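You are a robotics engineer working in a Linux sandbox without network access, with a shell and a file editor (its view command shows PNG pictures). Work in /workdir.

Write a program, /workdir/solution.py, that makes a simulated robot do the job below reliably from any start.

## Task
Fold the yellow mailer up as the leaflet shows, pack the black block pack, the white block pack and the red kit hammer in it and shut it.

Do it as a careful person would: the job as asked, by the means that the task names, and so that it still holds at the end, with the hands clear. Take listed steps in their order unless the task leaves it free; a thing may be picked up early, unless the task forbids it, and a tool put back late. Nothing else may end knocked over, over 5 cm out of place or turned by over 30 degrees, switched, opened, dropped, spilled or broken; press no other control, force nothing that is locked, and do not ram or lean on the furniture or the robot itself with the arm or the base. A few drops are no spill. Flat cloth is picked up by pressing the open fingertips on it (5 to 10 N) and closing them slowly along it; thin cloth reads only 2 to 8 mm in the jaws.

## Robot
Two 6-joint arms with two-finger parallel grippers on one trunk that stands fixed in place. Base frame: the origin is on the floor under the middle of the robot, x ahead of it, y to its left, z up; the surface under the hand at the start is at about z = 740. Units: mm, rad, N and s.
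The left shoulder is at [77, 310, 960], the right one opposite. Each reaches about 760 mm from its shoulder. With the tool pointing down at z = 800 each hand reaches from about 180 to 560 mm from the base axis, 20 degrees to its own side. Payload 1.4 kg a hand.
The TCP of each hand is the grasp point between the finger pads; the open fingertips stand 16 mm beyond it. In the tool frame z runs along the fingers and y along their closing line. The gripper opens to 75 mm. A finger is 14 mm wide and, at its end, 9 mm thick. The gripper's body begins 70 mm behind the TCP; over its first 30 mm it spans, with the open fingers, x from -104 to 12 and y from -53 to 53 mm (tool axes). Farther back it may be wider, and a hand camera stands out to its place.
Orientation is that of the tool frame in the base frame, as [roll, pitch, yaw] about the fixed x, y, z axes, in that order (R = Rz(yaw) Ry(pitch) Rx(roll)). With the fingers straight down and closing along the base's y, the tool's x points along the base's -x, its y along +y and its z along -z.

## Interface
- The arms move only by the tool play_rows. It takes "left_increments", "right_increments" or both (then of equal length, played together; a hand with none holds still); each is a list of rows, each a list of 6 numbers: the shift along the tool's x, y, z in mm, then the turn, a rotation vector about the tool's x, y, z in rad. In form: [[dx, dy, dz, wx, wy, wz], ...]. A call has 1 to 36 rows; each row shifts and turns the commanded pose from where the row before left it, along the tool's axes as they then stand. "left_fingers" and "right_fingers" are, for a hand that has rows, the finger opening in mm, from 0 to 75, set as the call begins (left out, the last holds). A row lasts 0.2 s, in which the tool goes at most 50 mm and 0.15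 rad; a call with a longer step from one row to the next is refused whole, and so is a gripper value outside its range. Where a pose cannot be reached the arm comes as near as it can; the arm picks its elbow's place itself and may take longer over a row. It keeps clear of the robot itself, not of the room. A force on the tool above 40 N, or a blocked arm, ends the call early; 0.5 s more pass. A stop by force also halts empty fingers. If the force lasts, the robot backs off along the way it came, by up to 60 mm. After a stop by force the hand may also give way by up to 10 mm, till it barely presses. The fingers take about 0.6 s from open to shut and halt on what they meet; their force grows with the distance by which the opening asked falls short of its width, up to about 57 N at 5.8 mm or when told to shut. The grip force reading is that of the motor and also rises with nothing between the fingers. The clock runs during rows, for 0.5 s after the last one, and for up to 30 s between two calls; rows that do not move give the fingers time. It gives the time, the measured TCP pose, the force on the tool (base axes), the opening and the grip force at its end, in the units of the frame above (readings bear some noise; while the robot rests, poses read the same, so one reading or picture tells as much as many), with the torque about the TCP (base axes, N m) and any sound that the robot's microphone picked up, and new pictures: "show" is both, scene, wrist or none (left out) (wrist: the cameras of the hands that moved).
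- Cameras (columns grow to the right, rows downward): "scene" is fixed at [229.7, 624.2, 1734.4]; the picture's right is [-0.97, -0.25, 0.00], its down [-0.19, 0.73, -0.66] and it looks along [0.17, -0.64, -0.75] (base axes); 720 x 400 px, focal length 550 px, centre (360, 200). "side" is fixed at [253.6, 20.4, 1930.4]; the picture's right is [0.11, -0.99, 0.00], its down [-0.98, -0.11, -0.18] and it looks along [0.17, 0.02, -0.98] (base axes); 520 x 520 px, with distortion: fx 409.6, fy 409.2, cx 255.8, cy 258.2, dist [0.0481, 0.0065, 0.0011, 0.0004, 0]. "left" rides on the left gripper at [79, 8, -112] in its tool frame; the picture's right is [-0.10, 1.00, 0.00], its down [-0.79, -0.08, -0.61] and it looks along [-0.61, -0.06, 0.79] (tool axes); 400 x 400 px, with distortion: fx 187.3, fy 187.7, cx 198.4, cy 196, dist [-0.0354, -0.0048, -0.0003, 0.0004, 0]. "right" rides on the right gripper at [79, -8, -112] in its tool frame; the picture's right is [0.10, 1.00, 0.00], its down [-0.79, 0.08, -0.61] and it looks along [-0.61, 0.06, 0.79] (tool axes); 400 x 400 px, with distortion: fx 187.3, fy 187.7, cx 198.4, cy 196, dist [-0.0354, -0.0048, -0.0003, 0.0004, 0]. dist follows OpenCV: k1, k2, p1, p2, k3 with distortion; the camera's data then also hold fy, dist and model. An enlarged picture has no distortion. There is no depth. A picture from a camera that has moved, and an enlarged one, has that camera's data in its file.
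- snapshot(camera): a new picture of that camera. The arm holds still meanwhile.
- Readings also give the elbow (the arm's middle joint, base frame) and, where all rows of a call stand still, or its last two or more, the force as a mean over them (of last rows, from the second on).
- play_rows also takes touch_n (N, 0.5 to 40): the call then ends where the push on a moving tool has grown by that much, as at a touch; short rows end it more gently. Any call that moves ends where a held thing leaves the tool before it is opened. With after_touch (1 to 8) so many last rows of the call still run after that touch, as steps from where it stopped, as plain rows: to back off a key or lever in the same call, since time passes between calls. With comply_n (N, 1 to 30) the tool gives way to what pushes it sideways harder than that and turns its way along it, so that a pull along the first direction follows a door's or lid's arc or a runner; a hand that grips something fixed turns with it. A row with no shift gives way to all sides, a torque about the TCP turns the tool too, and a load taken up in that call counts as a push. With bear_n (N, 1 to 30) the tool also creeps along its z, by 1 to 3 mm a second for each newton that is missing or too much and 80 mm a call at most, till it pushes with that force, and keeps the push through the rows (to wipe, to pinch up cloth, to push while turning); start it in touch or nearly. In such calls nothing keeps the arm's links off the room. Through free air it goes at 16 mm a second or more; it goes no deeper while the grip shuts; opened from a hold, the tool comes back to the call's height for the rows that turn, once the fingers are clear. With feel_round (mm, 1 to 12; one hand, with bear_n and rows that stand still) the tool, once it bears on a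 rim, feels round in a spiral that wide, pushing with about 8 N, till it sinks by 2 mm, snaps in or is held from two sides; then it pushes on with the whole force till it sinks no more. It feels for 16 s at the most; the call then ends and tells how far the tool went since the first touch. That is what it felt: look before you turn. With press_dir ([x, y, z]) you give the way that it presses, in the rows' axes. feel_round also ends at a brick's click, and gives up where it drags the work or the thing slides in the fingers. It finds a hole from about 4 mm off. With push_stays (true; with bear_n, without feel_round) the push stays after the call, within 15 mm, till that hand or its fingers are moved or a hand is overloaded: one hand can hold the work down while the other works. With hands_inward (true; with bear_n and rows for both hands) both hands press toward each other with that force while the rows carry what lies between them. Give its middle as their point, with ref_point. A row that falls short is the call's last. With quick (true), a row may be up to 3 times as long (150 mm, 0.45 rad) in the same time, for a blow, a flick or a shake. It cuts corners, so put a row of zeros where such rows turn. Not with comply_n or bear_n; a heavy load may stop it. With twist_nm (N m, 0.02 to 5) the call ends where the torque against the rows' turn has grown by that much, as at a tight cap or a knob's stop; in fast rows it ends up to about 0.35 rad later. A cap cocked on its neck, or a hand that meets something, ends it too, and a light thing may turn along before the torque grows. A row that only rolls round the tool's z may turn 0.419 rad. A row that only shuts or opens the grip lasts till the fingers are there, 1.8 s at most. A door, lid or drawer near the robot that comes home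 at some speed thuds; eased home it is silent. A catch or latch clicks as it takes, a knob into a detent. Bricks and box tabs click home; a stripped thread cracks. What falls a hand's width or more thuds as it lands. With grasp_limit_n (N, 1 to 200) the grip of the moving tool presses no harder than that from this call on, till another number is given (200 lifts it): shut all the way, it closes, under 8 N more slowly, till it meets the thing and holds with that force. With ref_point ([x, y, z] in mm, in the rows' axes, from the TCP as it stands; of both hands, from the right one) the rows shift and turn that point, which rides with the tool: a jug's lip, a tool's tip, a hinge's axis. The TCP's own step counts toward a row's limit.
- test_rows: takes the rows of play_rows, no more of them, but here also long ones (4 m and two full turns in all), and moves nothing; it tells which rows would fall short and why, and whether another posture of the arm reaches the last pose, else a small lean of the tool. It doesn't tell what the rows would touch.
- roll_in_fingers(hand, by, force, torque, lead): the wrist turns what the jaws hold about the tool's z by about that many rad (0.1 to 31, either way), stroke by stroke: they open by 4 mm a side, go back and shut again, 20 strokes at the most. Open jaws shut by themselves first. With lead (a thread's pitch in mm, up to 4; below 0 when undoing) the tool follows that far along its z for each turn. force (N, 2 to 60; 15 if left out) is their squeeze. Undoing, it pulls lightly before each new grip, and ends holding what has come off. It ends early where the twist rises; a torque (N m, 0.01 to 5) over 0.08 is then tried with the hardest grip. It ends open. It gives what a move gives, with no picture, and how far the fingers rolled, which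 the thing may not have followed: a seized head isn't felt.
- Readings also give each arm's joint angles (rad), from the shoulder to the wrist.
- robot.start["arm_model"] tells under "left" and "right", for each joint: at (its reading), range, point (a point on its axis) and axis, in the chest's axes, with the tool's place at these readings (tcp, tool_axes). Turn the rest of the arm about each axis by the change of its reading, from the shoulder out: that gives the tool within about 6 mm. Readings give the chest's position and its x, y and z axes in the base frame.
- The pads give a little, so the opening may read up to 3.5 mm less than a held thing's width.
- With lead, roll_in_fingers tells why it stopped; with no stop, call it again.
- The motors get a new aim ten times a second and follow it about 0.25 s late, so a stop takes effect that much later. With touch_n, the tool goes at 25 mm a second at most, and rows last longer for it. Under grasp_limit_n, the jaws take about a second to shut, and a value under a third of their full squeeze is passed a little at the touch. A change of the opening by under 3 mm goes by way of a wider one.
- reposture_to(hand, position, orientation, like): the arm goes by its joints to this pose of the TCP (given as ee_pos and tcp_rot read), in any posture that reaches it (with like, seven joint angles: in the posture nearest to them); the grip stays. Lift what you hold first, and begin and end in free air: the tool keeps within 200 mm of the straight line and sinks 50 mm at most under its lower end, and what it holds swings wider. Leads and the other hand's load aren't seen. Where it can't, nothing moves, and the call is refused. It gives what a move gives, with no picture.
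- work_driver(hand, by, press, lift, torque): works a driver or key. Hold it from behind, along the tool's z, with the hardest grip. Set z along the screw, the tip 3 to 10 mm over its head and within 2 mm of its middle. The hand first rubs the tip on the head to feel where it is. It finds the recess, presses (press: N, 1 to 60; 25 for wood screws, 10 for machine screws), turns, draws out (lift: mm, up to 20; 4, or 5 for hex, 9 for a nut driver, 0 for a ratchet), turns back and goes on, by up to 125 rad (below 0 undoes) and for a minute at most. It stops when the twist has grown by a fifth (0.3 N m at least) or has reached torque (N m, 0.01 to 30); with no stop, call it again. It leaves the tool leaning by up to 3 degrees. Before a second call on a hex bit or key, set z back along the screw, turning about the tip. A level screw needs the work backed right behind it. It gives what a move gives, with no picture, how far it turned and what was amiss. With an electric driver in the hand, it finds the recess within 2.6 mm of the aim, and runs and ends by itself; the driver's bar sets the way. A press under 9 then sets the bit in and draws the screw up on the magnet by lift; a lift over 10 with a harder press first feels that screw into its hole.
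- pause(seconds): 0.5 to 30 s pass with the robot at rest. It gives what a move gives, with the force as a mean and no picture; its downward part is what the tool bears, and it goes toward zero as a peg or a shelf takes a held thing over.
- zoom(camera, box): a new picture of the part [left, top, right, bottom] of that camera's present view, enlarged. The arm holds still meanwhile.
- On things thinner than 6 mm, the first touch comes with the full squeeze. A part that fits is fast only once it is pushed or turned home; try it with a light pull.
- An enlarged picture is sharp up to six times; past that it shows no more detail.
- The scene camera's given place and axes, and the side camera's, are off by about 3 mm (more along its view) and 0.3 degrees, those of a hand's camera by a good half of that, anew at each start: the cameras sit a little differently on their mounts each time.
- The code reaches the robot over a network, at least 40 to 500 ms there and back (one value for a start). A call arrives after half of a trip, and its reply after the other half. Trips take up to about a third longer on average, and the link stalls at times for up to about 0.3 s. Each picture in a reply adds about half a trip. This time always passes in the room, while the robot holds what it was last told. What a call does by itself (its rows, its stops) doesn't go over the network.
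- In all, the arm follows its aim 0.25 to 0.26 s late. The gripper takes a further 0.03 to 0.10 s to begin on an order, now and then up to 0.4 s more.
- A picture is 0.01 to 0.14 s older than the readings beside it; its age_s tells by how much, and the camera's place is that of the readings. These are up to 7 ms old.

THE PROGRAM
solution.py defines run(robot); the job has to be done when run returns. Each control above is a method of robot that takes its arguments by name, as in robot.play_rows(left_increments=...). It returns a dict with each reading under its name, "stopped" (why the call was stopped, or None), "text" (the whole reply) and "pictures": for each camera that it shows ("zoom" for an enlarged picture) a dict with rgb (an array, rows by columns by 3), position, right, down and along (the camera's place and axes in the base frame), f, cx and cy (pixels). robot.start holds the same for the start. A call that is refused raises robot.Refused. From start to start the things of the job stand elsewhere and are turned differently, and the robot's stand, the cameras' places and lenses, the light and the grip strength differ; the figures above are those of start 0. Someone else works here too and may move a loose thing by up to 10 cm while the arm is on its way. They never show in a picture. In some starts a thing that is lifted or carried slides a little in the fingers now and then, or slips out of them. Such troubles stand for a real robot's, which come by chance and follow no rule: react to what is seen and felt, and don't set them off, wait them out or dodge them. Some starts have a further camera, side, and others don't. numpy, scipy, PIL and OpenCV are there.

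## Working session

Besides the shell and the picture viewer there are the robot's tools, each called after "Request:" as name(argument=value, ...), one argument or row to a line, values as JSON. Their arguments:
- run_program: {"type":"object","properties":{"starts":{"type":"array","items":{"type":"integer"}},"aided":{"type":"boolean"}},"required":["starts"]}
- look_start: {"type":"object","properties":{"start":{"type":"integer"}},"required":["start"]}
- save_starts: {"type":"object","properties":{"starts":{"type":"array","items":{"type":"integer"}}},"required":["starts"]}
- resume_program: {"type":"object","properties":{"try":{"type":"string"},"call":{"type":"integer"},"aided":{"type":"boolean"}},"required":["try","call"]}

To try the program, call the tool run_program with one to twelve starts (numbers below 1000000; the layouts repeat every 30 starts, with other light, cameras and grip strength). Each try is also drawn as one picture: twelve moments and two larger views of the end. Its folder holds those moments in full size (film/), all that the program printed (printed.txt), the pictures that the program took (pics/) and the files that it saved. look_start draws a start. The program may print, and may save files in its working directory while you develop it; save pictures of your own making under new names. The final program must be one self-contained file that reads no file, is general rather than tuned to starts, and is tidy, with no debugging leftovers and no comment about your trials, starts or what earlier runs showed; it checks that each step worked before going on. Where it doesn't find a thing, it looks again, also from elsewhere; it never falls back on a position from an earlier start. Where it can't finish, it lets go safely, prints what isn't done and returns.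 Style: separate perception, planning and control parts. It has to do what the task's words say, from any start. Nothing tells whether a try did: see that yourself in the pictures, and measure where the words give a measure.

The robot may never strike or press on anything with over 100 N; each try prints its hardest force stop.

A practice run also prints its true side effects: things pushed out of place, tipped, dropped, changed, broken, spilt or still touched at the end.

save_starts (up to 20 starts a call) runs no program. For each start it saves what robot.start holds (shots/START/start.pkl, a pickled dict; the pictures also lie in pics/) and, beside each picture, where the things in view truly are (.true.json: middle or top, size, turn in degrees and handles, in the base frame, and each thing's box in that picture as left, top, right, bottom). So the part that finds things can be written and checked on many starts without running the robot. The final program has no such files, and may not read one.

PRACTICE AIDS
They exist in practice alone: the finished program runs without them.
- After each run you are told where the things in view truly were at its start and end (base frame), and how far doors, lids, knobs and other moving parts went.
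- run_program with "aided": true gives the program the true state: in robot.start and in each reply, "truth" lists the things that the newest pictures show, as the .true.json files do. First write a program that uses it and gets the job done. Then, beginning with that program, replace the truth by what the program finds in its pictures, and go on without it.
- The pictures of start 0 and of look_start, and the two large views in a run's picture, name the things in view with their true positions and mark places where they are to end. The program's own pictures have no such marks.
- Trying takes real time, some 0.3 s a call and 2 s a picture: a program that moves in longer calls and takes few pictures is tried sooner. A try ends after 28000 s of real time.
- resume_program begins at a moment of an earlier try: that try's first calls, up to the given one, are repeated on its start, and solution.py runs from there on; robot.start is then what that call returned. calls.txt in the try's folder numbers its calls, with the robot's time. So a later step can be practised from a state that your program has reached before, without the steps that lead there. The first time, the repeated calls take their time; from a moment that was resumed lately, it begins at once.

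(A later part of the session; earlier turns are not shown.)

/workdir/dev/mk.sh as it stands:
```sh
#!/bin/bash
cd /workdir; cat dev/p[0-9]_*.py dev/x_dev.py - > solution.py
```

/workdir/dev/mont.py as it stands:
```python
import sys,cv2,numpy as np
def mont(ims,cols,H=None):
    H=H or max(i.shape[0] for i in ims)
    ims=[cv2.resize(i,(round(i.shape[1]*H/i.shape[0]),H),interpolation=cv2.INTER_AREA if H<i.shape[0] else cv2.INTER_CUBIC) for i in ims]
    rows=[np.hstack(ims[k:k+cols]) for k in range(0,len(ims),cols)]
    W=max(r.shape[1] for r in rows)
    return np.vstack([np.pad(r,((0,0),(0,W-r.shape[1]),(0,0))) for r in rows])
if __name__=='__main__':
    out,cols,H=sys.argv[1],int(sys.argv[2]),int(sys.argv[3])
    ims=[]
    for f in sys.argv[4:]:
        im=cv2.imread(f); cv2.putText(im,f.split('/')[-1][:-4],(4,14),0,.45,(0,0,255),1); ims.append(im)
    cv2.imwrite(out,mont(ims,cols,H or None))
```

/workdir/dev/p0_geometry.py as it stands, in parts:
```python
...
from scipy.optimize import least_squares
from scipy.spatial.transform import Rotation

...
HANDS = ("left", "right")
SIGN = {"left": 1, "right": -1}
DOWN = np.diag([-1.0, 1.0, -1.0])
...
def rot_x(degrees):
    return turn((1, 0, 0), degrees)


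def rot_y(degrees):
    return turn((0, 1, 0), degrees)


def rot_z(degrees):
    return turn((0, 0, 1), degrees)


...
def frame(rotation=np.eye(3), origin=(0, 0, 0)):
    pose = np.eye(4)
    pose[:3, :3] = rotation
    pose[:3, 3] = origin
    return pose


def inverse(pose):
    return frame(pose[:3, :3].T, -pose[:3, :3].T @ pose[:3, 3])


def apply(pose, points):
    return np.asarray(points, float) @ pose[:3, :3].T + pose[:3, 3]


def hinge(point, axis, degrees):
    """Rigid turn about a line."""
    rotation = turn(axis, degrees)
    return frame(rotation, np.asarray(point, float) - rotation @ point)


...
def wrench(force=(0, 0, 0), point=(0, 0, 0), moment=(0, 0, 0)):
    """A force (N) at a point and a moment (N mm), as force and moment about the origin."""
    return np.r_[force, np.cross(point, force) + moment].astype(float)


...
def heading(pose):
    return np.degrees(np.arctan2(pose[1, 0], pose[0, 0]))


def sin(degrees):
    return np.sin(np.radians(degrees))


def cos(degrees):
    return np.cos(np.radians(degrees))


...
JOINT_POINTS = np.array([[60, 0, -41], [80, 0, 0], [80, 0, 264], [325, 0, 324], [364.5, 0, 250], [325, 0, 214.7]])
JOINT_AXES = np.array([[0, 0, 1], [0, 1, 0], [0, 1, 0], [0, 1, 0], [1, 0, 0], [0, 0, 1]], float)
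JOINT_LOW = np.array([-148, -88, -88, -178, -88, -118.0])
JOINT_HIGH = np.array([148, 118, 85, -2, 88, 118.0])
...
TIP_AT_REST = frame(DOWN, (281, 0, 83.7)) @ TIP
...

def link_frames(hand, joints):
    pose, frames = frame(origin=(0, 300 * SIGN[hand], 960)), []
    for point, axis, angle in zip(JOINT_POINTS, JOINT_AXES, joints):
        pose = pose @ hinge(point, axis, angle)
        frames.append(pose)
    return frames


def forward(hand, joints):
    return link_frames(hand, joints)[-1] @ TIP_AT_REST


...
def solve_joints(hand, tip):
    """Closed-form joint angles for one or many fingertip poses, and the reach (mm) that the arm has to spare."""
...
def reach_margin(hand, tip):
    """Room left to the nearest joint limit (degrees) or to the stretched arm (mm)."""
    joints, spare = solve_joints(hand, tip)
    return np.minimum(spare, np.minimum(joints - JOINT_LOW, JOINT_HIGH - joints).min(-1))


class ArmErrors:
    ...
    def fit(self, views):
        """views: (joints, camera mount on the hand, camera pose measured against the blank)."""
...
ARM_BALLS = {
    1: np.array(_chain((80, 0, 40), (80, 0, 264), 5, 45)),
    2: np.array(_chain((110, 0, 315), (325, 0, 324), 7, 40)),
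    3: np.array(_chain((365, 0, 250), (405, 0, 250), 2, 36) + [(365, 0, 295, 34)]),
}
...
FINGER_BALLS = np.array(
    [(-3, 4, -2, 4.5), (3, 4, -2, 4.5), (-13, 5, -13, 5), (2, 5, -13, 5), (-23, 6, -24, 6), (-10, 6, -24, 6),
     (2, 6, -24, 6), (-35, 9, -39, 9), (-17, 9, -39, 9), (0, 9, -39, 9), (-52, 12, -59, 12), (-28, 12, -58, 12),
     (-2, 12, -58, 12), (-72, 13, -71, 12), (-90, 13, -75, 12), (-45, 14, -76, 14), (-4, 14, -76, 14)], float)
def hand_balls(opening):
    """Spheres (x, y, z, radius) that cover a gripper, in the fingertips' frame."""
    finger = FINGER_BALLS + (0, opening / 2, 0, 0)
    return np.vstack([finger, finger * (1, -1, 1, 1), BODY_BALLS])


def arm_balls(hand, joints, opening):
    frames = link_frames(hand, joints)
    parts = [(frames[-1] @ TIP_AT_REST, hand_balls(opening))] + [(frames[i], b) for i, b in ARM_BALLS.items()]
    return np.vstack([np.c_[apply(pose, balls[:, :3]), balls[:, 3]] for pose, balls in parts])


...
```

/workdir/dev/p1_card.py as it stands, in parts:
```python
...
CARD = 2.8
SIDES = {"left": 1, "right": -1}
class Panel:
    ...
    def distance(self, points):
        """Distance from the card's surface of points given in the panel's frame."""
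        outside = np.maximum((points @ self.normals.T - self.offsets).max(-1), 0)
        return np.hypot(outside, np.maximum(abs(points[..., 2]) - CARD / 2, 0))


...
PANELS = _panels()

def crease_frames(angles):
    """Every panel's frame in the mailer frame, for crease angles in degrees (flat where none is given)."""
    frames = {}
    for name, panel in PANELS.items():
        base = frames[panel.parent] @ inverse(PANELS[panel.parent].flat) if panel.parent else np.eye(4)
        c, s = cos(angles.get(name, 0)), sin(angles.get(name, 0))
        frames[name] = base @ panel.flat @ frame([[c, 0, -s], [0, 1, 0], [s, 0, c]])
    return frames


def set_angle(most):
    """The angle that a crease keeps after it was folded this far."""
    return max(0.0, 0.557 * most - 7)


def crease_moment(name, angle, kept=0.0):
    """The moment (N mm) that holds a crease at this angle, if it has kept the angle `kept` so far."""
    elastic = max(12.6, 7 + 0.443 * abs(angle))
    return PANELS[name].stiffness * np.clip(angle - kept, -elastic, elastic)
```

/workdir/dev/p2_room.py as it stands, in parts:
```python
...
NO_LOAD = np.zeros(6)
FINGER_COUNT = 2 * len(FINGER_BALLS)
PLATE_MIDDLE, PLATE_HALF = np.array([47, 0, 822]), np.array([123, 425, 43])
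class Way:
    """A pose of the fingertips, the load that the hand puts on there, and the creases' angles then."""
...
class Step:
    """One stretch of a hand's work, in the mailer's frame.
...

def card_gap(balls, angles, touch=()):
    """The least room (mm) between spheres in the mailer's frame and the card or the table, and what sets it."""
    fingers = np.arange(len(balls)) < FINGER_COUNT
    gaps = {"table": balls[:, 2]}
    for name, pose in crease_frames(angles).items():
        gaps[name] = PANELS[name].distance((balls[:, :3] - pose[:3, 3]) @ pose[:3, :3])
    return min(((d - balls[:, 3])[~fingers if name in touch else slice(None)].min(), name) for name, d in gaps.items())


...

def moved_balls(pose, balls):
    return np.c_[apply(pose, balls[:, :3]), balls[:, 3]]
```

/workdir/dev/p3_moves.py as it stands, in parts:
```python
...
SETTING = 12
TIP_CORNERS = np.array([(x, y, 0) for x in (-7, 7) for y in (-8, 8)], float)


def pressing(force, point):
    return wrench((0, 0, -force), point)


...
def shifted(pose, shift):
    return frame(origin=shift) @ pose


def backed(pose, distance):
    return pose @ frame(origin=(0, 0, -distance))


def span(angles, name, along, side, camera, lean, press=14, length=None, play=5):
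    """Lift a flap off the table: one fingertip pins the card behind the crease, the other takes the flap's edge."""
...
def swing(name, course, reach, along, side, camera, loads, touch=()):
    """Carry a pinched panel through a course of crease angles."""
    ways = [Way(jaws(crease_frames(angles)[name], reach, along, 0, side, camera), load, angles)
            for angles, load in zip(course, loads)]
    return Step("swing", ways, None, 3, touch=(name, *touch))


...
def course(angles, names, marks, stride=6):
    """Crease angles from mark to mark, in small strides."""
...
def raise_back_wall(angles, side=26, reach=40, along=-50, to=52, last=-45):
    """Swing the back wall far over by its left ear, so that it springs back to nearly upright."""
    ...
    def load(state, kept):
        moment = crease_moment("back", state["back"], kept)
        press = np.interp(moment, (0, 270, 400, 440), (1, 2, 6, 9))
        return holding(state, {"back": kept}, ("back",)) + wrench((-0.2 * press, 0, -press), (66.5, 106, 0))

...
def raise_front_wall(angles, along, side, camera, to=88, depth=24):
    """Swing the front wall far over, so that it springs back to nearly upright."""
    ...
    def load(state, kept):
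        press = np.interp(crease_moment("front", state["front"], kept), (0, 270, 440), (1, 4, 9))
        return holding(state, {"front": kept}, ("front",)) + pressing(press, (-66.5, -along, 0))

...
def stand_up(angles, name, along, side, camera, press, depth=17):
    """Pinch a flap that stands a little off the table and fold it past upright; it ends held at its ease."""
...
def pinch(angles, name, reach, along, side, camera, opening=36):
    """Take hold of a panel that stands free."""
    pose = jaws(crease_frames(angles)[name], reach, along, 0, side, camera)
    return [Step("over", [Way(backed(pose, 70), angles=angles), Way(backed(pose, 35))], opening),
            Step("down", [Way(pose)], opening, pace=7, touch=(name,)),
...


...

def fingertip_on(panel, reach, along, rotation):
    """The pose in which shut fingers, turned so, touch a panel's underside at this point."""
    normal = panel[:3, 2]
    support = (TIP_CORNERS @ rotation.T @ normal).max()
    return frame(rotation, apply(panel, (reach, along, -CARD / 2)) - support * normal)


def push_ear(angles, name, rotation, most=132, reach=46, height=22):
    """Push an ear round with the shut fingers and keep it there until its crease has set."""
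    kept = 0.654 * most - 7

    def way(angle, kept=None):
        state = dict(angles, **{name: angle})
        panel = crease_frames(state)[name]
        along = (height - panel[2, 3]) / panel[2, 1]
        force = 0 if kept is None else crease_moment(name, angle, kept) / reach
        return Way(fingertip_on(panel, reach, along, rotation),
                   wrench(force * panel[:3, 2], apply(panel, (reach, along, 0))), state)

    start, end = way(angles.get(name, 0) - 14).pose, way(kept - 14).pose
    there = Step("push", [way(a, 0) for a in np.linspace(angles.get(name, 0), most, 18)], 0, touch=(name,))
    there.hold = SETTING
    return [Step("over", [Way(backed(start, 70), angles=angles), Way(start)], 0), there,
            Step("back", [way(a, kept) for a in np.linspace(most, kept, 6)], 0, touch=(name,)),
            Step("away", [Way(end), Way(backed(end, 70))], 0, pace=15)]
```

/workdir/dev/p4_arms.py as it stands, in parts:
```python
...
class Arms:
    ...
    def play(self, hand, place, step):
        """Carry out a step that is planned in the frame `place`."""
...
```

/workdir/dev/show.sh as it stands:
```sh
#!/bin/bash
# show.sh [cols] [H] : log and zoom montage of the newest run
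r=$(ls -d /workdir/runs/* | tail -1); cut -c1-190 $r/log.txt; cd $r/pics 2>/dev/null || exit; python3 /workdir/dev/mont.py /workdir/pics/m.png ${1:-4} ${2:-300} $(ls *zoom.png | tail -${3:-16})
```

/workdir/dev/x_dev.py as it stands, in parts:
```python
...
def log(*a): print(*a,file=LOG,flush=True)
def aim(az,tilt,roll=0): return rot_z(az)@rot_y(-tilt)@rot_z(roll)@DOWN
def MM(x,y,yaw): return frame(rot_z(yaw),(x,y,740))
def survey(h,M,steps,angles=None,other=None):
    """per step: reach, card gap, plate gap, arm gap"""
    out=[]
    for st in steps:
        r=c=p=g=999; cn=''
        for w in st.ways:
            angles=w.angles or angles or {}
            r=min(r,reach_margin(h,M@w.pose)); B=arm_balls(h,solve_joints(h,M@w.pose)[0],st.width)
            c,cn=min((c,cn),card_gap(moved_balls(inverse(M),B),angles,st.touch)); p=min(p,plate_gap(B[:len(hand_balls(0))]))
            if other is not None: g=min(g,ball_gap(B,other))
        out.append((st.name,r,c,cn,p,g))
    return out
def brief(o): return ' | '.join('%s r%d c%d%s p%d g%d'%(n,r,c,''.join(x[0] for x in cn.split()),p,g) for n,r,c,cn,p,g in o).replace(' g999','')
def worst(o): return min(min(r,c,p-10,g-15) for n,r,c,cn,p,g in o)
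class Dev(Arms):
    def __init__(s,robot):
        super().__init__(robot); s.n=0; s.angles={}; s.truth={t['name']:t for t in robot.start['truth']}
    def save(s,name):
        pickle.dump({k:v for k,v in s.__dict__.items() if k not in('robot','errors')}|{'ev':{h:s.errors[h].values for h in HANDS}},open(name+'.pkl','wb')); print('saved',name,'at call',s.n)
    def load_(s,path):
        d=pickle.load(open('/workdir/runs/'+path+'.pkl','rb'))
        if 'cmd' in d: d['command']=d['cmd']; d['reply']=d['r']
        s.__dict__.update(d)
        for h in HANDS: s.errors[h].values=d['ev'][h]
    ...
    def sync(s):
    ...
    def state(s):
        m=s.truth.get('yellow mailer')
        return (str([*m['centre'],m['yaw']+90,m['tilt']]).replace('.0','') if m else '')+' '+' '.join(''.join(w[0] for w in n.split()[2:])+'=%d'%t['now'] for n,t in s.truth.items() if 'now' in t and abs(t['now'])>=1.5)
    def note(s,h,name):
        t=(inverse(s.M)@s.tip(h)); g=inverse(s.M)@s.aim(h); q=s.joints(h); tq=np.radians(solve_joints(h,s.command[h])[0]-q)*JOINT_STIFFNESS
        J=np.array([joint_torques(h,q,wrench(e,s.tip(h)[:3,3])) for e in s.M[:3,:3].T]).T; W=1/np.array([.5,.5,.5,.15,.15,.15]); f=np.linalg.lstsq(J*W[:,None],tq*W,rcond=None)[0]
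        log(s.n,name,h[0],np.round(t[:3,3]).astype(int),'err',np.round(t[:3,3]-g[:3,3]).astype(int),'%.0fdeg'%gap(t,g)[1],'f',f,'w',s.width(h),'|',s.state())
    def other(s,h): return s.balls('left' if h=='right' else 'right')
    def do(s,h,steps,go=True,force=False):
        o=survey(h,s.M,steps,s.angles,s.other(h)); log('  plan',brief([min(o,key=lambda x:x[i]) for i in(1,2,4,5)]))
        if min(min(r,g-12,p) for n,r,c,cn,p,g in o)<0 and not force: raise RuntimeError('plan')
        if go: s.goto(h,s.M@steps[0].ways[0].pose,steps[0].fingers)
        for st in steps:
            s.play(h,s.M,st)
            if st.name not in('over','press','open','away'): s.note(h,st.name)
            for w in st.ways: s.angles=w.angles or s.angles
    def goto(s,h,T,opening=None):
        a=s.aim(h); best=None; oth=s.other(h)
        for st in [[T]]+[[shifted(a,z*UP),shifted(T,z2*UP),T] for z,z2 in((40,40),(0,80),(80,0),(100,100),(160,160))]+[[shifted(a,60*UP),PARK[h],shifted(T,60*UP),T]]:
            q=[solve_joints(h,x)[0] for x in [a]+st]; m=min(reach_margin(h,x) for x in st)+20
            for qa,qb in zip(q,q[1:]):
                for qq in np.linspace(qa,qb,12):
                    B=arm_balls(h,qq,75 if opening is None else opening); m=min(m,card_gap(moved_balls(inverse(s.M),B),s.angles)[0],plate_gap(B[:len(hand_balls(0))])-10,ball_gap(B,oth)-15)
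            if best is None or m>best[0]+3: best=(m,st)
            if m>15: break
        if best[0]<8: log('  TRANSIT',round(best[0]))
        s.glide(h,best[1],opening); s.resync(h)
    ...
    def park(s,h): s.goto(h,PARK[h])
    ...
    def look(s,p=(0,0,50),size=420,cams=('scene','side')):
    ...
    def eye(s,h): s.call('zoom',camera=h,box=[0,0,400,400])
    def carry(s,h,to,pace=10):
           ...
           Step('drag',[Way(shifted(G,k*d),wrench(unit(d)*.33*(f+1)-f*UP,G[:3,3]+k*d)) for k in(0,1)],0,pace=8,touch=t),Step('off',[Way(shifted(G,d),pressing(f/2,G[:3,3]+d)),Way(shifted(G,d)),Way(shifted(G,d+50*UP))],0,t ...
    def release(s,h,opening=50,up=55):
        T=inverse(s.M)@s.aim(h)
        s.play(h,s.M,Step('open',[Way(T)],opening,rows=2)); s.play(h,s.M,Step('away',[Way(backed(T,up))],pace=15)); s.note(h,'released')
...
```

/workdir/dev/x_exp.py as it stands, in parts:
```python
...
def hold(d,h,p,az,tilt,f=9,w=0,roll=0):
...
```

```bash
cd /workdir; python3 - <<'E'
s=open('dev/p0_geometry.py').read()
old=s[s.index('def link_frames'):s.index('def forward(')]
s=s.replace(old,'''def link_frames(hand, joints):
    """The pose of each link, for one set of joint angles or many."""
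    pose, frames = frame(origin=(0, 300 * SIGN[hand], 960)), []
    for twist, angle in zip(JOINT_TWISTS, np.radians(joints).T):
        angle = angle[..., None, None]
        pose = pose @ (np.eye(4) + np.sin(angle) * twist + (1 - np.cos(angle)) * twist @ twist)
        frames.append(pose)
    return frames


''')
s=s.replace('JOINT_LOW =','''JOINT_TWISTS = np.array([frame(np.cross(np.eye(3), axis), np.cross(point, axis)) - np.diag([0, 0, 0, 1])
                         for point, axis in zip(JOINT_POINTS, JOINT_AXES)])
JOINT_LOW =''')
old=s[s.index('def arm_balls'):]
s=s.replace(old,'''def moved_balls(pose, balls):
    middles = balls[..., :3] @ np.swapaxes(pose[..., :3, :3], -1, -2) + pose[..., None, :3, 3]
    return np.concatenate([middles, np.broadcast_to(balls[..., 3:], (*middles.shape[:-1], 1))], -1)


def arm_balls(hand, joints, opening):
    """Spheres that cover an arm, the fingers' first, for one set of joint angles or many."""
    frames = link_frames(hand, joints)
    parts = [(frames[-1] @ TIP_AT_REST, hand_balls(opening))] + [(frames[i], b) for i, b in ARM_BALLS.items()]
    return np.concatenate([moved_balls(pose, balls) for pose, balls in parts], -2)


def ball_gap(a, b):
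    a, b = a.reshape(-1, 4), b.reshape(-1, 4)
    return (cdist(a[:, :3], b[:, :3]) - a[:, None, 3] - b[None, :, 3]).min()
''').replace('from scipy.spatial.transform','from scipy.spatial.distance import cdist\nfrom scipy.spatial.transform')
open('dev/p0_geometry.py','w').write(s)

s=open('dev/p1_card.py').read()
old=s[s.index('def crease_frames'):s.index('def set_angle')]
s=s.replace(old,'''@lru_cache(4000)
def _crease_frames(angles):
    frames = {}
    for (name, panel), angle in zip(PANELS.items(), angles):
        base = frames[panel.parent] @ inverse(PANELS[panel.parent].flat) if panel.parent else np.eye(4)
        c, s = cos(angle), sin(angle)
        frames[name] = base @ panel.flat @ frame([[c, 0, -s], [0, 1, 0], [s, 0, c]])
    return frames


def crease_frames(angles):
    """Every panel's frame in the mailer frame, for crease angles in degrees (flat where none is given)."""
    return _crease_frames(tuple(angles.get(name, 0) for name in PANELS))


''')
open('dev/p1_card.py','w').write(s)
s=open('dev/p0_geometry.py').read()
open('dev/p0_geometry.py','w').write('from functools import lru_cache\n\n'+s)

s=open('dev/p2_room.py').read()
s=s[:s.index('def card_gap')]
s+='''def card_gap(balls, states, touch=()):
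    """The least room (mm) between spheres in the mailer's frame and the card or the table, and what sets it.

    `balls` has one set of spheres for each of the card's `states`."""
    frames = [crease_frames(angles) for angles in states]
    gaps = {"table": balls[..., 2]}
    for name, panel in PANELS.items():
        poses = np.array([f[name] for f in frames])
        gaps[name] = panel.distance((balls[..., :3] - poses[:, None, :3, 3]) @ poses[:, :3, :3])
    return min(((d - balls[..., 3])[:, FINGER_COUNT if name in touch else 0:].min(), name) for name, d in gaps.items())


def plate_gap(balls):
    outside = np.maximum(abs(balls[..., :3] - PLATE_MIDDLE) - PLATE_HALF, 0)
    return (np.linalg.norm(outside, axis=-1) - balls[..., 3]).min()


def margins(hand, place, angles, steps, others):
    """For each step and each kind of limit, the room that is left: (mm or degrees, what limits, step)."""
    found = []
    for step in steps:
        states = []
        for way in step.ways:
            angles = way.angles or angles
            states.append(angles)
        poses = place @ np.array([way.pose for way in step.ways])
        balls = arm_balls(hand, solve_joints(hand, poses)[0], step.width)
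        gaps = [(reach_margin(hand, poses).min() - 2, "reach"), (plate_gap(balls[:, :HAND_COUNT]) - 10, "robot"),
                card_gap(moved_balls(inverse(place), balls), states, step.touch)]
        if len(others):
            gaps.append((ball_gap(balls, others) - 15, "other arm or things"))
        found += [(room, what, step.name) for room, what in gaps]
    return found


def search(score, seeds, strides, enough, rounds=4):
    """Raise a score by changing one value at a time, from the best of some seeds, until it is enough."""
    best, values = max((score(*seed), tuple(seed)) for seed in seeds)
    strides = np.array(strides, float)
    for _ in range(rounds):
        for _ in range(6):
            before = best
            for change in np.diag(strides)[strides > 0]:
                for sign in (1, -1):
                    while best < enough:
                        tried = tuple(values + sign * change)
                        result = score(*tried)
                        if result <= best + 0.01:
                            break
                        best, values = result, tried
            if best < before + 0.1:
                break
        strides /= 2
    return values, best


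def soft_least(values, width=2.0):
    """A little under the least of the values; it rises when any of the lowest does."""
    values = np.array(values)
    return values.min() - width * np.log(np.exp((values.min() - values) / width).sum())
'''
s=s.replace('FINGER_COUNT = 2 * len(FINGER_BALLS)','FINGER_COUNT, HAND_COUNT = 2 * len(FINGER_BALLS), len(hand_balls(0))')
open('dev/p2_room.py','w').write(s)

s=open('dev/x_dev.py').read()
s=s[:s.index('def survey')]+'''def brief(o,n=2): return ' | '.join('%d %s@%s'%x for x in sorted(o)[:n])
'''+s[s.index('class Dev'):]
s=s.replace('''o=survey(h,s.M,steps,s.angles,s.other(h)); log('  plan',brief([min(o,key=lambda x:x[i]) for i in(1,2,4,5)]))
        if min(min(r,g-12,p) for n,r,c,cn,p,g in o)<0 and not force: raise RuntimeError('plan')''','''o=margins(h,s.M,s.angles,steps,s.other(h)); log('  plan',brief(o))
        if min(o)[0]<-3 and not force: raise RuntimeError('plan')''')
s=s.replace('''                for qq in np.linspace(qa,qb,12):
                    B=arm_balls(h,qq,75 if opening is None else opening); m=min(m,card_gap(moved_balls(inverse(s.M),B),s.angles)[0],plate_gap(B[:len(hand_balls(0))])-10,ball_gap(B,oth)-15)''','''                B=arm_balls(h,np.linspace(qa,qb,12),75 if opening is None else opening); m=min(m,card_gap(moved_balls(inverse(s.M),B),[s.angles])[0],plate_gap(B[:,:HAND_COUNT])-10,ball_gap(B,oth)-15)''')
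s=s.replace("    def goto(",'''    def fit(s,h,f,seeds,strides,enough=8):
        oth=s.other(h); v,b=search(lambda *p:soft_least([m[0] for m in margins(h,s.M,s.angles,f(*p),oth)]),seeds,strides,enough); log('  fit',np.round(v),'%.0f'%b); return f(*v)
    def goto(''')
open('dev/x_dev.py','w').write(s)

s=open('dev/p3_moves.py').read()
s=s[:s.index('def push_ear')]+'''def leaning(toward, tilt, roll):
    """A hand that leans by `tilt` toward a heading; with no roll its camera is on the upper side."""
    return rot_z(toward) @ rot_y(tilt) @ DOWN @ rot_z(roll)


def push_ear(angles, name, first, last, most=132, reach=48, height=24):
    """Push an ear round with the shut fingers and keep it there until its crease has set."""
    kept = 0.654 * most - 7

    def way(angle, kept=None):
        state = dict(angles, **{name: angle})
        panel = crease_frames(state)[name]
        along = (height - panel[2, 3]) / panel[2, 1]
        force = 0 if kept is None else crease_moment(name, angle, kept) / reach
        rotation = leaning(*(first + np.subtract(last, first) * np.clip(angle / most, 0, 1)))
        return Way(fingertip_on(panel, reach, along, rotation),
                   wrench(force * panel[:3, 2], apply(panel, (reach, along, 0))), state)

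    start, end = way(angles.get(name, 0) - 14).pose, way(kept - 14).pose
    there = Step("push", [way(a, 0) for a in np.linspace(angles.get(name, 0), most, 18)], 0, touch=(name,))
    there.hold = SETTING
    return [Step("over", [Way(backed(start, 70), angles=angles), Way(backed(start, 35)), Way(start)], 0, touch=(name,)),
            there, Step("back", [way(a, kept) for a in np.linspace(most, kept, 6)], 0, touch=(name,)),
            Step("away", [Way(end), Way(backed(end, 70))], 0, pace=15, touch=(name,))]
'''
open('dev/p3_moves.py','w').write(s)
E
cat > dev/planx.py <<'E'
import glob,os
os.chdir('/tmp')
exec(''.join(open(f).read() for f in sorted(glob.glob('/workdir/dev/p[0-9]_*.py')))+open('/workdir/dev/x_dev.py').read())
import itertools as it
def best(h,Ms,A,f,opts,strides,n=2,other=(),enough=15):
    mg=lambda *p:(lambda st:sum((margins(h,M,A,st,other) for M in Ms),[]))(f(*p))
    sc=lambda *p:soft_least([m[0] for m in mg(*p)])
    top=sorted(((sc(*o),o) for o in opts),reverse=True)[:n]; out=[]
    for _,o in top:
        v,b=search(sc,[o],strides,enough,3); out.append('(%s) %s'%(','.join('%d'%round(x) for x in v),brief(mg(*v))))
    return h[0]+' '+'  ;  '.join(out)
E
cat > /tmp/t.py <<'E'
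exec(open('/workdir/dev/planx.py').read())
A={'front':85,'back':85}
print(np.round(leaning(90,45,0),2))
for Ms in ([MM(410,-240,20)],[MM(400,-240,0)],[MM(400,-240,-15)]):
  print(np.round(Ms[0][:2,3]),round(heading(Ms[0])))
  for h in HANDS:
    s=SIGN[h]
    for e in('front','back'):
        f=lambda a0,t0,r0,a1,t1,r1:push_ear(A,f'{h} {e} ear',(s*a0,t0,s*r0),(s*a1,t1,s*r1))
        print(' ',e,best(h,Ms,A,f,[(a,t,r,a+d,t,r) for a,d,t,r in it.product((70,100),(20,50),(30,50),(0,90,180,-90))],(16,8,20,16,8,20)))
E
time python3 /tmp/t.py
```

```text
[[-0.  -1.  -0. ]
 [-0.7  0.  -0.7]
 [ 0.7  0.  -0.7]]
[ 410. -240.] 20
  front l (22,30,180,90,30,180) 16 left outer@push | 17 front@back  ;  (78,34,180,90,50,180) 16 left outer@push | 17 table@over
  back l (72,46,75,144,56,110) 14 front@back | 14 front@push  ;  (74,40,90,116,66,90) 13 left inner@back | 13 left inner@push
  front r (116,30,0,104,-2,0) 16 right outer@push | 17 table@over  ;  (196,0,90,120,30,90) 16 right wing@back | 16 right wing@push
  back r (104,32,175,172,34,180) -18 right wing@push | -15 right wing@over  ;  (104,32,175,186,38,180) -18 right wing@push | -15 right wing@over
[ 400. -240.] 0
  front l (86,30,200,106,22,180) 16 left outer@push | 17 table@over  ;  (78,34,180,90,50,180) 16 left outer@push | 17 table@over
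  back l (100,42,90,134,56,90) 15 left outer@push | 16 table@over  ;  (116,42,85,150,50,120) 15 left outer@push | 16 table@over
  front r (102,-2,0,74,30,0) 18 right outer@push | 19 table@over  ;  (100,2,70,116,52,90) 18 right outer@push | 18 front@back
  back r (116,34,30,174,18,80) 15 right outer@push | 16 table@over  ;  (116,36,70,136,54,90) 15 right outer@push | 16 right wing@over
[ 400. -240.] -15
  front l (116,6,90,116,50,90) 18 left outer@push | 18 front@back  ;  (102,10,90,120,50,90) 15 front@back | 15 front@push
  back l (116,52,240,118,38,200) 13 left outer@push | 14 table@over  ;  (116,52,240,112,40,200) 13 left outer@push | 14 table@over
  front r (70,-2,0,74,30,0) 18 right outer@push | 19 table@over  ;  (104,28,170,104,30,180) 15 front@back | 15 front@push
  back r (104,42,90,134,56,90) 15 right outer@push | 16 table@over  ;  (104,40,80,170,22,90) 15 right outer@push | 16 table@over
real	0m32.674s
user	0m32.674s
sys	0m0.124s
```

```bash
cd /workdir; python3 - <<'E'
s=open('dev/x_dev.py').read()
s=s.replace("    def release(",'''    def hold(s,h,name,seeds,press=5,to=None,reach=47):
        def f(along,side,cam):
            st=pinch(s.angles,name,reach,along,side,cam)
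            if to: st.append(swing(name,course(s.angles,(name,),[s.angles[name],to]),reach,along,side,cam,[NO_LOAD]*9))
            return st
        s.do(h,s.fit(h,f,seeds,(0,8,0))); s.press(h,press)
    def press(s,h,f):
        T=inverse(s.M)@s.aim(h); s.play(h,s.M,Step('press',[Way(T,pressing(f,T[:3,3]))])); s.note(h,'pressed')
    def real(s):
        for n in PANELS:
            for k,t in s.truth.items():
                if 'now' in t and k.endswith(' '+{'front':'front wall','back':'back wall','tuck':'tuck'}.get(n,n.replace('outer','outer wall').replace('top','wall top').replace('inner','inner wall').replace('wing','lid wing'))): s.angles[n]=t['now']
        s.sync()
    def ear(s,h,e):
        k=SIGN[h]; f=lambda a0,t0,r0,a1,t1,r1:push_ear(s.angles,f'{h} {e} ear',(k*a0,t0,k*r0),(k*a1,t1,k*r1))
        s.do(h,s.fit(h,f,[(100,30,180,90,45,180),(100,5,0,74,30,0),(104,42,90,134,56,90),(116,34,30,174,18,80)],(16,8,20,16,8,20),10))
    def release(''')
open('dev/x_dev.py','w').write(s)
E
dev/mk.sh <<'E'
def run(robot):
    d=Dev(robot); d.load_('040_start0/carried'); d.sync(); e='left back ear'
    log([k for k,t in d.truth.items() if 'now' in t])
    d.do('left',raise_front_wall(d.angles,-50,35,-1)); d.release('left'); d.real(); d.park('left')
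    d.do('right',span(d.angles,e,-35,-15,1,62)); d.real()
    d.do('right',stand_up(d.angles,e,-28,-15,1,0.5,20)); d.release('right'); d.park('right'); d.real()
    d.do('left',raise_back_wall(d.angles)); d.release('left'); d.real(); log(d.angles); d.park('left'); d.save('walls')
    d.hold('left','front',[(-50,35,-1),(-50,35,1)],press=1,to=90); d.sync(); d.carry('left',MM(400,-240,-10)); d.press('left',5); d.real(); d.save('held')
    for e in('back','front'): d.ear('right',e); d.real()
    d.park('right'); d.look(); d.save('right_ears')
E
```

```text
(no output)
```

Request:
resume_program(
  try="040_start0",
  call=48,
  aided=true,
)

```text
start 0: the program ran to its end; ended at 322 s after 63 calls; force stops 0; side effects: kitbox front is still touched; picture: runs/047_start0/film.png
truly, at the start (base frame, mm): yellow mailer middle [382.0, -214.0, 741.0], turned -98.0 degrees; black block pack middle [414.0, 159.0, 756.0], turned -121.0 degrees; yellow mailer inside top [386.0, -214.0, 743.0], turned -98.0 degrees; white block pack middle [490.0, 122.0, 756.0], turned -118.0 degrees; red kit hammer middle [605.0, 65.0, 756.0], turned -26.0 degrees; black two-by-six brick middle [374.0, 441.0, 746.0], turned -91.0 degrees; black two-by-six brick middle [324.0, 438.0, 746.0], turned 92.0 degrees; yellow two-by-two brick middle [423.0, 453.0, 746.0], turned 95.0 degrees; white base plate middle [380.0, 579.0, 742.0], turned -88.0 degrees; black two-by-four brick middle [426.0, 395.0, 746.0], turned 86.0 degrees; yellow mailer front wall middle [282.0, -200.0, 741.0], turned to 0.0 degrees (shut 90.0, open 0.0); black two-by-four brick middle [374.0, 364.0, 746.0], turned 88.0 degrees; black two-by-four brick middle [324.0, 362.0, 746.0], turned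 -90.0 degrees; yellow mailer left front ear middle [302.0, -66.0, 741.0], turned to -0.0 degrees (shut 90.0, open 0.0); yellow mailer left outer wall middle [403.0, -71.0, 741.0], turned to 0.0 degrees (shut 90.0, open 0.0); black two-by-four brick middle [420.0, 329.0, 746.0], turned -88.0 degrees
truly, at the end (base frame, mm): yellow mailer middle [398.0, -242.0, 741.0], turned -100.0 degrees; black block pack middle [414.0, 159.0, 756.0], turned -121.0 degrees; yellow mailer inside top [402.0, -243.0, 743.0], turned -100.0 degrees; white block pack middle [490.0, 122.0, 756.0], turned -117.0 degrees; red kit hammer middle [605.0, 67.0, 756.0], turned -26.0 degrees; yellow mailer front wall middle [332.0, -231.0, 777.0], turned to 89.9 degrees (shut 90.0, open 0.0); yellow mailer left front ear middle [349.0, -97.0, 776.0], turned to -11.9 degrees (shut 90.0, open 0.0); yellow mailer left outer wall middle [422.0, -100.0, 742.0], turned to 0.4 degrees (shut 90.0, open 0.0); yellow mailer left wall top middle [429.0, -62.0, 742.0], turned to 0.1 degrees (shut 90.0, open 0.0); yellow mailer back wall middle [471.0, -254.0, 776.0], turned to 77.3 degrees (shut 90.0, open 0.0); yellow mailer left back ear middle [496.0, -122.0, 774.0], turned to -5.8 degrees (shut 90.0, open 0.0); yellow mailer right front ear middle [343.0, -343.0, 776.0], turned to 82.3 degrees (shut 90.0, open 0.0); yellow mailer left inner wall middle [435.0, -24.0, 742.0], turned to 0.1 degrees (shut 90.0, open 0.0); yellow mailer lid middle [492.0, -258.0, 874.0], turned to 0.6 degrees (shut 90.0, open 0.0); yellow mailer left lid wing middle [513.0, -136.0, 875.0], turned to 0.2 degrees (shut 90.0, open 0.0); yellow mailer right back ear middle [424.0, -358.0, 781.0], turned to 80.8 degrees (shut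 90.0, open 0.0)
truly, parts that move: yellow mailer front wall turns from 90 (shut) to 0 (open) degrees: 0 at the start, 0 to 147.8 on the way, 89.9 at the end; yellow mailer left front ear turns from 90 (shut) to 0 (open) degrees: -0 at the start, -27.8 to -0 on the way, -11.9 at the end; yellow mailer left outer wall turns from 90 (shut) to 0 (open) degrees: 0 at the start, 0 to 4.7 on the way, 0.4 at the end; yellow mailer right front ear turns from 90 (shut) to 0 (open) degrees: 0 at the start, -27.8 to 138.3 on the way, 82.3 at the end; yellow mailer right wall top turns from 90 (shut) to 0 (open) degrees: -0 at the start, -0 to 0.2 on the way, 0.1 at the end; yellow mailer right inner wall turns from 90 (shut) to 0 (open) degrees: -0 at the start, -0 to 0.1 on the way, 0 at the end; yellow mailer right outer wall turns from 90 (shut) to 0 (open) degrees: 0 at the start, -0.5 to 0.9 on the way, 0 at the end; yellow mailer left wall top turns from 90 (shut) to 0 (open) degrees: -0 at the start, -0 to 0.1 on the way, 0.1 at the end
saved walls at call 88
saved held at call 96
saved right_ears at call 111
```

```bash
cd /workdir; dev/show.sh 2 400
```

```text
['yellow mailer right front ear', 'yellow mailer front wall', 'yellow mailer right wall top', 'yellow mailer right inner wall', 'yellow mailer right outer wall']
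  plan 1 reach@swing | 8 reach@swing
51 down l [-103   51   33] err [0 1 2] 0deg f [ 0.  -0.7 -0.9] w 37.0 | [424, -243, 741, 26, 0] fw=45
52 close l [-100   45   41] err [ 3 -5 10] 1deg f [-0.4 -1.  -2.2] w 17.4 | [425, -247, 741, 27, 0] fw=56
53 squeeze l [-71  41  53] err [-3 -9  4] 2deg f [0.2 1.9 0.8] w 2.5 | [427, -253, 743, 25, 1] fw=86
55 swing l [-23  41  25] err [ 2 -9  1] 4deg f [ 0.2  3.5 -7.5] w 2.4 | [428, -243, 743, 24, 1] fw=147 lfe=-27 rfe=-27
56 swing l [-69  40  54] err [ -1 -10   5] 2deg f [ 0.2  1.6 -0.7] w 2.4 | [428, -251, 743, 25, 1] fw=88 lfe=-13 rfe=-13
58 released l [-70  82  90] err [ 0  0 -3] 0deg f [0.  0.6 1. ] w 50.1 | [428, -251, 742, 25, 0] lfe=-13 fw=88 rfe=-13
  plan 24 reach@open | 24 reach@span
63 close r [100 140   3] err [-2  0  1] 1deg f [  0.2   0.1 -14.7] w 60.0 | [428, -250, 742, 25, 0] lfe=-13 fw=87
64 span r [ 99 120  31] err [-2  0 -6] 2deg f [ -0.5   0.1 -11.8] w 52.0 | [428, -250, 742, 25, 0] lbe=63 lfe=-13 fw=87
  plan 19 left outer@down | 20 left outer@close
69 down r [ 93 145  18] err [-1  1  2] 0deg f [ 0.5 -0.3 -1.1] w 32.9 | [428, -251, 742, 25, 0] lbe=29 lfe=-13 fw=87
70 close r [ 95 145  21] err [1 1 5] 0deg f [ 0.6 -0.4 -2.6] w 17.3 | [427, -250, 742, 25, 0] lbe=30 lfe=-13 fw=87
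71 squeeze r [ 96 129  41] err [ 1 -7 11] 3deg f [ 0.7  0.7 -4.2] w 2.1 | [427, -248, 742, 25, 0] lbe=63 lfe=-13 fw=87
72 squeeze r [ 96 125  43] err [1 3 3] 1deg f [ 0.3 -0.6 -1.7] w 1.5 | [427, -247, 742, 25, 0] lbe=67 lfe=-13 fw=87
73 swing r [ 96 130  41] err [1 3 4] 1deg f [ 0.4 -1.  -2. ] w 1.5 | [426, -248, 741, 25, 0] lbe=60 lfe=-13 fw=87
75 released r [ 78 153  78] err [-2  0 -5] 1deg f [-0.2  0.4  1.6] w 50.2 | [426, -249, 742, 25, 0] lbe=47 lfe=-13 fw=87
  plan 0 reach@close | 0 reach@down
79 down l [119 125  42] err [2 0 5] 0deg f [-0.4 -1.  -1.1] w 25.9 | [426, -249, 742, 25, 0] lbe=47 lfe=-13 fw=87
80 close l [117 125  36] err [ 1  1 -1] 0deg f [-0.1 -0.2  0. ] w 1.8 | [427, -248, 742, 25, 0] lbe=51 lfe=-13 fw=87
81 squeeze l [115 129  36] err [-1 -1  3] 1deg f [ 0.1  0.6 -0.2] w 1.8 | [426, -248, 742, 25, 0] lbe=50 lfe=-13 fw=87
84 swing l [ 39 138  49] err [ 0  4 -2] 2deg f [-1.3  0.  -8.1] w 2.0 | [419, -258, 742, 20, 0] lbe=-38 lfe=-12 bw=142 fw=87
85 swing l [ 68 152  45] err [-2  6 -7] 2deg f [-0.1 -1.9 -1.6] w 2.0 | [445, -256, 750, 32, 5] lbe=-14 llw=7 low=4 lfe=-12 bw=91 l=2 fw=86
87 released l [ 77 193  74] err [ 1 -1 -2] 1deg f [-0.3  2.7  2.1] w 50.6 | [445, -256, 741, 33, 0] lbe=-6 lfe=-11 bw=82 rfe=-12
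{'front': 87.7, 'back': 82.5, 'left front ear': -11.9, 'left back ear': -6.0, 'left wing': 0.2, 'left outer': 0.4, 'left top': 0.1, 'left inner': 0.1, 'right front ear': -12.9, 'right back e
  fit [-50  35  -1] 10
  plan 12 reach@close | 12 reach@down
91 down l [-69  50  53] err [-1  0  5] 0deg f [-0.  -0.6 -1.1] w 35.5 | [445, -256, 741, 33, 0] fw=86 lfe=-11 bw=82 lbe=-6 rfe=-12
92 close l [-70  49  52] err [-1 -1  3] 0deg f [ 0.1 -0.6 -0.8] w 2.4 | [445, -255, 742, 33, 0] fw=87 lfe=-11 bw=81 lbe=-6 rfe=-12
93 swing l [-68  49  52] err [-2 -1  4] 0deg f [ 0.1 -0.6 -0.8] w 2.4 | [446, -255, 742, 33, 0] fw=89 lfe=-11 bw=81 lbe=-6 rfe=-12
94 pressed l [-68  50  50] err [-1  0  2] 0deg f [ 0.1 -0.5 -1.5] w 2.4 | [446, -255, 742, 33, 0] fw=89 lfe=-11 bw=80 lbe=-6 rfe=-12
  carry reach [15, 50, 57]
95 carry l [-71  43  49] err [-3 -7  0] 1deg f [ 0.1  1.5 -0.2] w 2.4 | [397, -248, 743, -10, 1] fw=90 lfe=-11 bw=76 lbe=-5 rfe=-12
96 pressed l [-72  46  48] err [-4 -3  0] 0deg f [ 0.1  0.8 -4.5] w 2.4 | [397, -245, 742, -10, 0] fw=89 lfe=-11 bw=76 lbe=-5 rfe=-12
  fit [104  42  90 134  56  90] 13
  plan 13 table@over | 15 right outer@push
100 push r [ 40 -81  36] err [ 6 -4  3] 1deg f [ 1.2  2.6 -1.1] w 0.0 | [397, -243, 741, -10, 0] rbe=136 fw=89 lfe=-11 bw=78 rfe=-12
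101 back r [  27 -123   37] err [-1  1  2] 0deg f [ 0.4  0.2 -0.7] w 0.0 | [397, -243, 741, -10, 0] rbe=81 fw=89 lfe=-11 rfe=-12 bw=77
  fit [100.   5.   0.  90.  38.   0.] 11
  plan 12 right inner@back | 12 right inner@push
106 push r [-34 -80  25] err [-10   2   1] 2deg f [ 0.2  2.6 -0.9] w 0.0 | [398, -242, 741, -10, 0] rfe=138 fw=90 rbe=80 lfe=-11 bw=77
107 back r [ -22 -121   22] err [-1  2 -2] 1deg f [-0.2 -1.3  1.4] w 0.0 | [398, -242, 742, -10, 0] rfe=83 fw=90 rbe=80 lfe=-11 bw=77
```

```bash
cd /workdir
python3 - <<'E'
s=open('dev/p3_moves.py').read()
s=s.replace('''TIP_CORNERS = np.array([(x, y, 0) for x in (-7, 7) for y in (-8, 8)], float)
''','')
old=s[s.index('def fingertip_on'):s.index('def leaning')]
s=s.replace(old,'''def fingertip_on(panel, reach, along, rotation, middle=0, half=8):
    """The pose in which a fingertip, turned so, touches a panel's underside at this point.

    The tip lies within `half` of `middle` on the closing line: by default it is that of the shut fingers."""
    normal = panel[:3, 2]
    support = abs(normal @ rotation) @ (7, half, 0)
    return frame(rotation, apply(panel, (reach, along, -CARD / 2)) - support * normal - middle * rotation[:, 1])


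''')
s+='''

def roll_wall(angles, side, flat_tilt, tilt, along, low=58, reach=45):
    """Push a side flap up and over the ears from below, then straddle it and squeeze its tabs into their slots."""
    s = SIDES[side]
    names = [f"{side} {part}" for part in ("outer", "top", "inner")]
    touch = (*names, f"{side} front ear", f"{side} back ear")

    def way(outer, top, inner, lean, opening, pushing=1.0):
        state = dict(angles, **dict(zip(names, (outer, top, inner))))
        frames = crease_frames(state)
        panel = frames[names[2]]
        rotation = rot_x(-s * lean) @ rot_y(-np.interp(outer, (15, 70), (flat_tilt, tilt))) @ DOWN
        point = apply(panel, (reach, -s * along, 0))
        arms = [np.cross(point - frames[n][:3, 3], (s, 0, 0))[1:] for n in names[::2]]
        moments = [-crease_moment(n, state[n]) for n in names[::2]]
        force = np.r_[0, np.linalg.lstsq(np.array(arms), moments, rcond=0.2)[0]]
        pose = fingertip_on(panel, reach, -s * along, rotation, -s * (opening / 2 + 4), 4)
        return Way(pose, wrench(pushing * force, point), state)

    def stretch(name, first, last, count, **options):
        return Step(name, [way(*row) for row in np.linspace(first, last, count + 1)[1:]], last[4], touch=touch, **options)

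    marks = [(20, 5, 4, low, 0, 1), (64, 20, 16, 38, 0, 1), (82, 27, 22, 30, 58, 1), (90, 49, 41, 16, 58, 1),
             (90, 62, 53, 10, 52, 1), (90, 72, 63, 5, 41, 0.7), (90, 82, 73, 0, 26, 0.4), (90, 90, 90, 0, 8, 0)]
    under = way(*marks[0]).pose
    under = shifted(under, (0, 0, 16 - under[2, 3]))
    squeeze = stretch("squeeze", marks[6], marks[7], 3, grip=200, rows=9)
    squeeze.fingers = 0
    end = squeeze.ways[-1].pose
    return [
        Step("over", [Way(shifted(under, (0, s * 55, z)), angles=angles) for z in (50, 0)], 0),
        Step("under", [Way(under)], 0, touch=touch),
        stretch("lift", marks[0], marks[1], 10), stretch("spread", marks[1], marks[2], 3),
        stretch("roll", marks[2], marks[3], 8), stretch("roll", marks[3], marks[4], 4),
        stretch("roll", marks[4], marks[5], 3), stretch("roll", marks[5], marks[6], 3), squeeze,
        Step("let go", [Way(end)], 36, touch=touch, rows=2),
        Step("away", [Way(backed(end, d)) for d in (40, 80)], 36, pace=15, touch=touch)]
'''
open('dev/p3_moves.py','w').write(s)
E
cat > /tmp/t.py <<'E'
exec(open('/workdir/dev/planx.py').read())
A={'front':90,'back':78}|{f'{a} {b} ear':80 for a in SIDES for b in('front','back')}
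st=roll_wall(A,'left',10,22,-5)
for s in st: w=s.ways[-1]; print(s.name,w.pose[:3,3],w.load[:3],w.pose[:3,0])
for h,Ms in (('left',[MM(400,-240,0)]),('left',[MM(400,-240,-15)]),('right',[MM(400,-130,0)]),('right',[MM(400,-130,-20)]),('right',[MM(400,-240,-10)])):
    f=lambda a,b,c:roll_wall(A,h,a,b,c)
    print(np.round(Ms[0][:2,3]),round(heading(Ms[0])),best(h,Ms,A,f,[(10,22,-5)],(8,4,8)))
E
time python3 /tmp/t.py
```

```text
over [ -5.  280.2  16. ] [0. 0. 0.] [-1.  -0.2 -0.1]
under [ -5.  225.2  16. ] [0. 0. 0.] [-1.  -0.2 -0.1]
lift [ -5.  141.4 114.9] [ 0.  -1.1  0.2] [-0.9 -0.2 -0.3]
spread [ -5.  119.1  99.2] [ 0.  -1.4 -0.4] [-0.9 -0.2 -0.3]
roll [-5.  90.3 73.3] [ 0. -1. -2.] [-0.9 -0.1 -0.4]
roll [-5.  89.2 57.4] [ 0.  -0.7 -3. ] [-0.9 -0.1 -0.4]
roll [-5.  90.7 45.8] [ 0.  -0.3 -3. ] [-0.9 -0.  -0.4]
roll [-5.  94.7 36.2] [ 0.   0.  -2.9] [-0.9  0.  -0.4]
squeeze [ -5.  104.8  28.6] [0. 0. 0.] [-0.9  0.  -0.4]
let go [ -5.  104.8  28.6] [0. 0. 0.] [-0.9  0.  -0.4]
away [-35.  104.8 102.8] [0. 0. 0.] [-0.9  0.  -0.4]
[ 400. -240.] 0 l (-2,26,-13) 9 table@under | 9 table@over
[ 400. -240.] -15 l (-2,26,-13) 9 table@under | 9 table@over
[ 400. -130.] 0 r (20,22,-5) 8 table@under | 8 table@over
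[ 400. -130.] -20 r (-10,19,-1) 8 table@over | 8 table@under
[ 400. -240.] -10 r (30,18,-5) 8 table@over | 8 table@under
real	0m7.322s
user	0m7.248s
sys	0m0.133s
```

```bash
cd /workdir; python3 - <<'E'
s=open('dev/x_dev.py').read()
s=s.replace("    def release(",'''    def flap(s,h,look=()):
        o='left' if h=='right' else 'right'; k=SIGN[h]
        st=s.fit(h,lambda a,b,c:roll_wall(s.angles,h,a,b,c),[(10,22,-5)],(8,4,8),6)
        G=inverse(s.M)@s.aim(o); up=hinge((0,-k*108,0),(k,0,0),10)
        s.play(o,s.M,Step('tip',[Way(G),Way(up@G)],pace=6)); s.note(o,'tipped')
        s.do(h,st[:2]); s.look((0,k*150,40),300,('scene',))
        s.play(o,s.M,Step('tip',[Way(G),Way(G,pressing(6,G[:3,3]))],pace=6)); s.note(o,'down')
        for i,x in enumerate(st[2:]):
            s.do(h,[x],go=False,force=True)
            if i in look: s.look((0,k*90,60),260,('scene',))
    def release(''')
s=s.replace("o=margins(h,s.M,s.angles,steps,s.other(h)); log('  plan',brief(o))","o=margins(h,s.M,s.angles,steps,s.other(h))\n        if min(o)[0]<4: log('  plan',brief(o))")
s=s.replace("if 'now' in t and abs(t['now'])>=1.5)","if 'now' in t and abs(t['now'])>=1.5 and s.shown(n,t['now']))")
s=s.replace("    def note(",'''    def shown(s,n,v):
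        s.last=getattr(s,'last',{}); new=abs(s.last.get(n,0)-v)>=1.5
        if new: s.last[n]=v
        return new
    def note(''')
open('dev/x_dev.py','w').write(s)
E
dev/mk.sh <<'E'
def run(robot):
    d=Dev(robot); d.load_('047_start0/right_ears'); d.sync()
    d.press('left',0); d.release('left'); d.park('left'); d.real()
    d.hold('right','front',[(50,-15,1),(50,-15,-1),(50,15,1),(50,15,-1),(50,0,1)],press=5,to=90); d.real()
    for e in('back','front'): d.ear('left',e); d.real()
    d.save('ears')
    d.flap('left',range(8)); d.park('left'); d.look(); d.save('left_flap')
E
```

```text
(no output)
```

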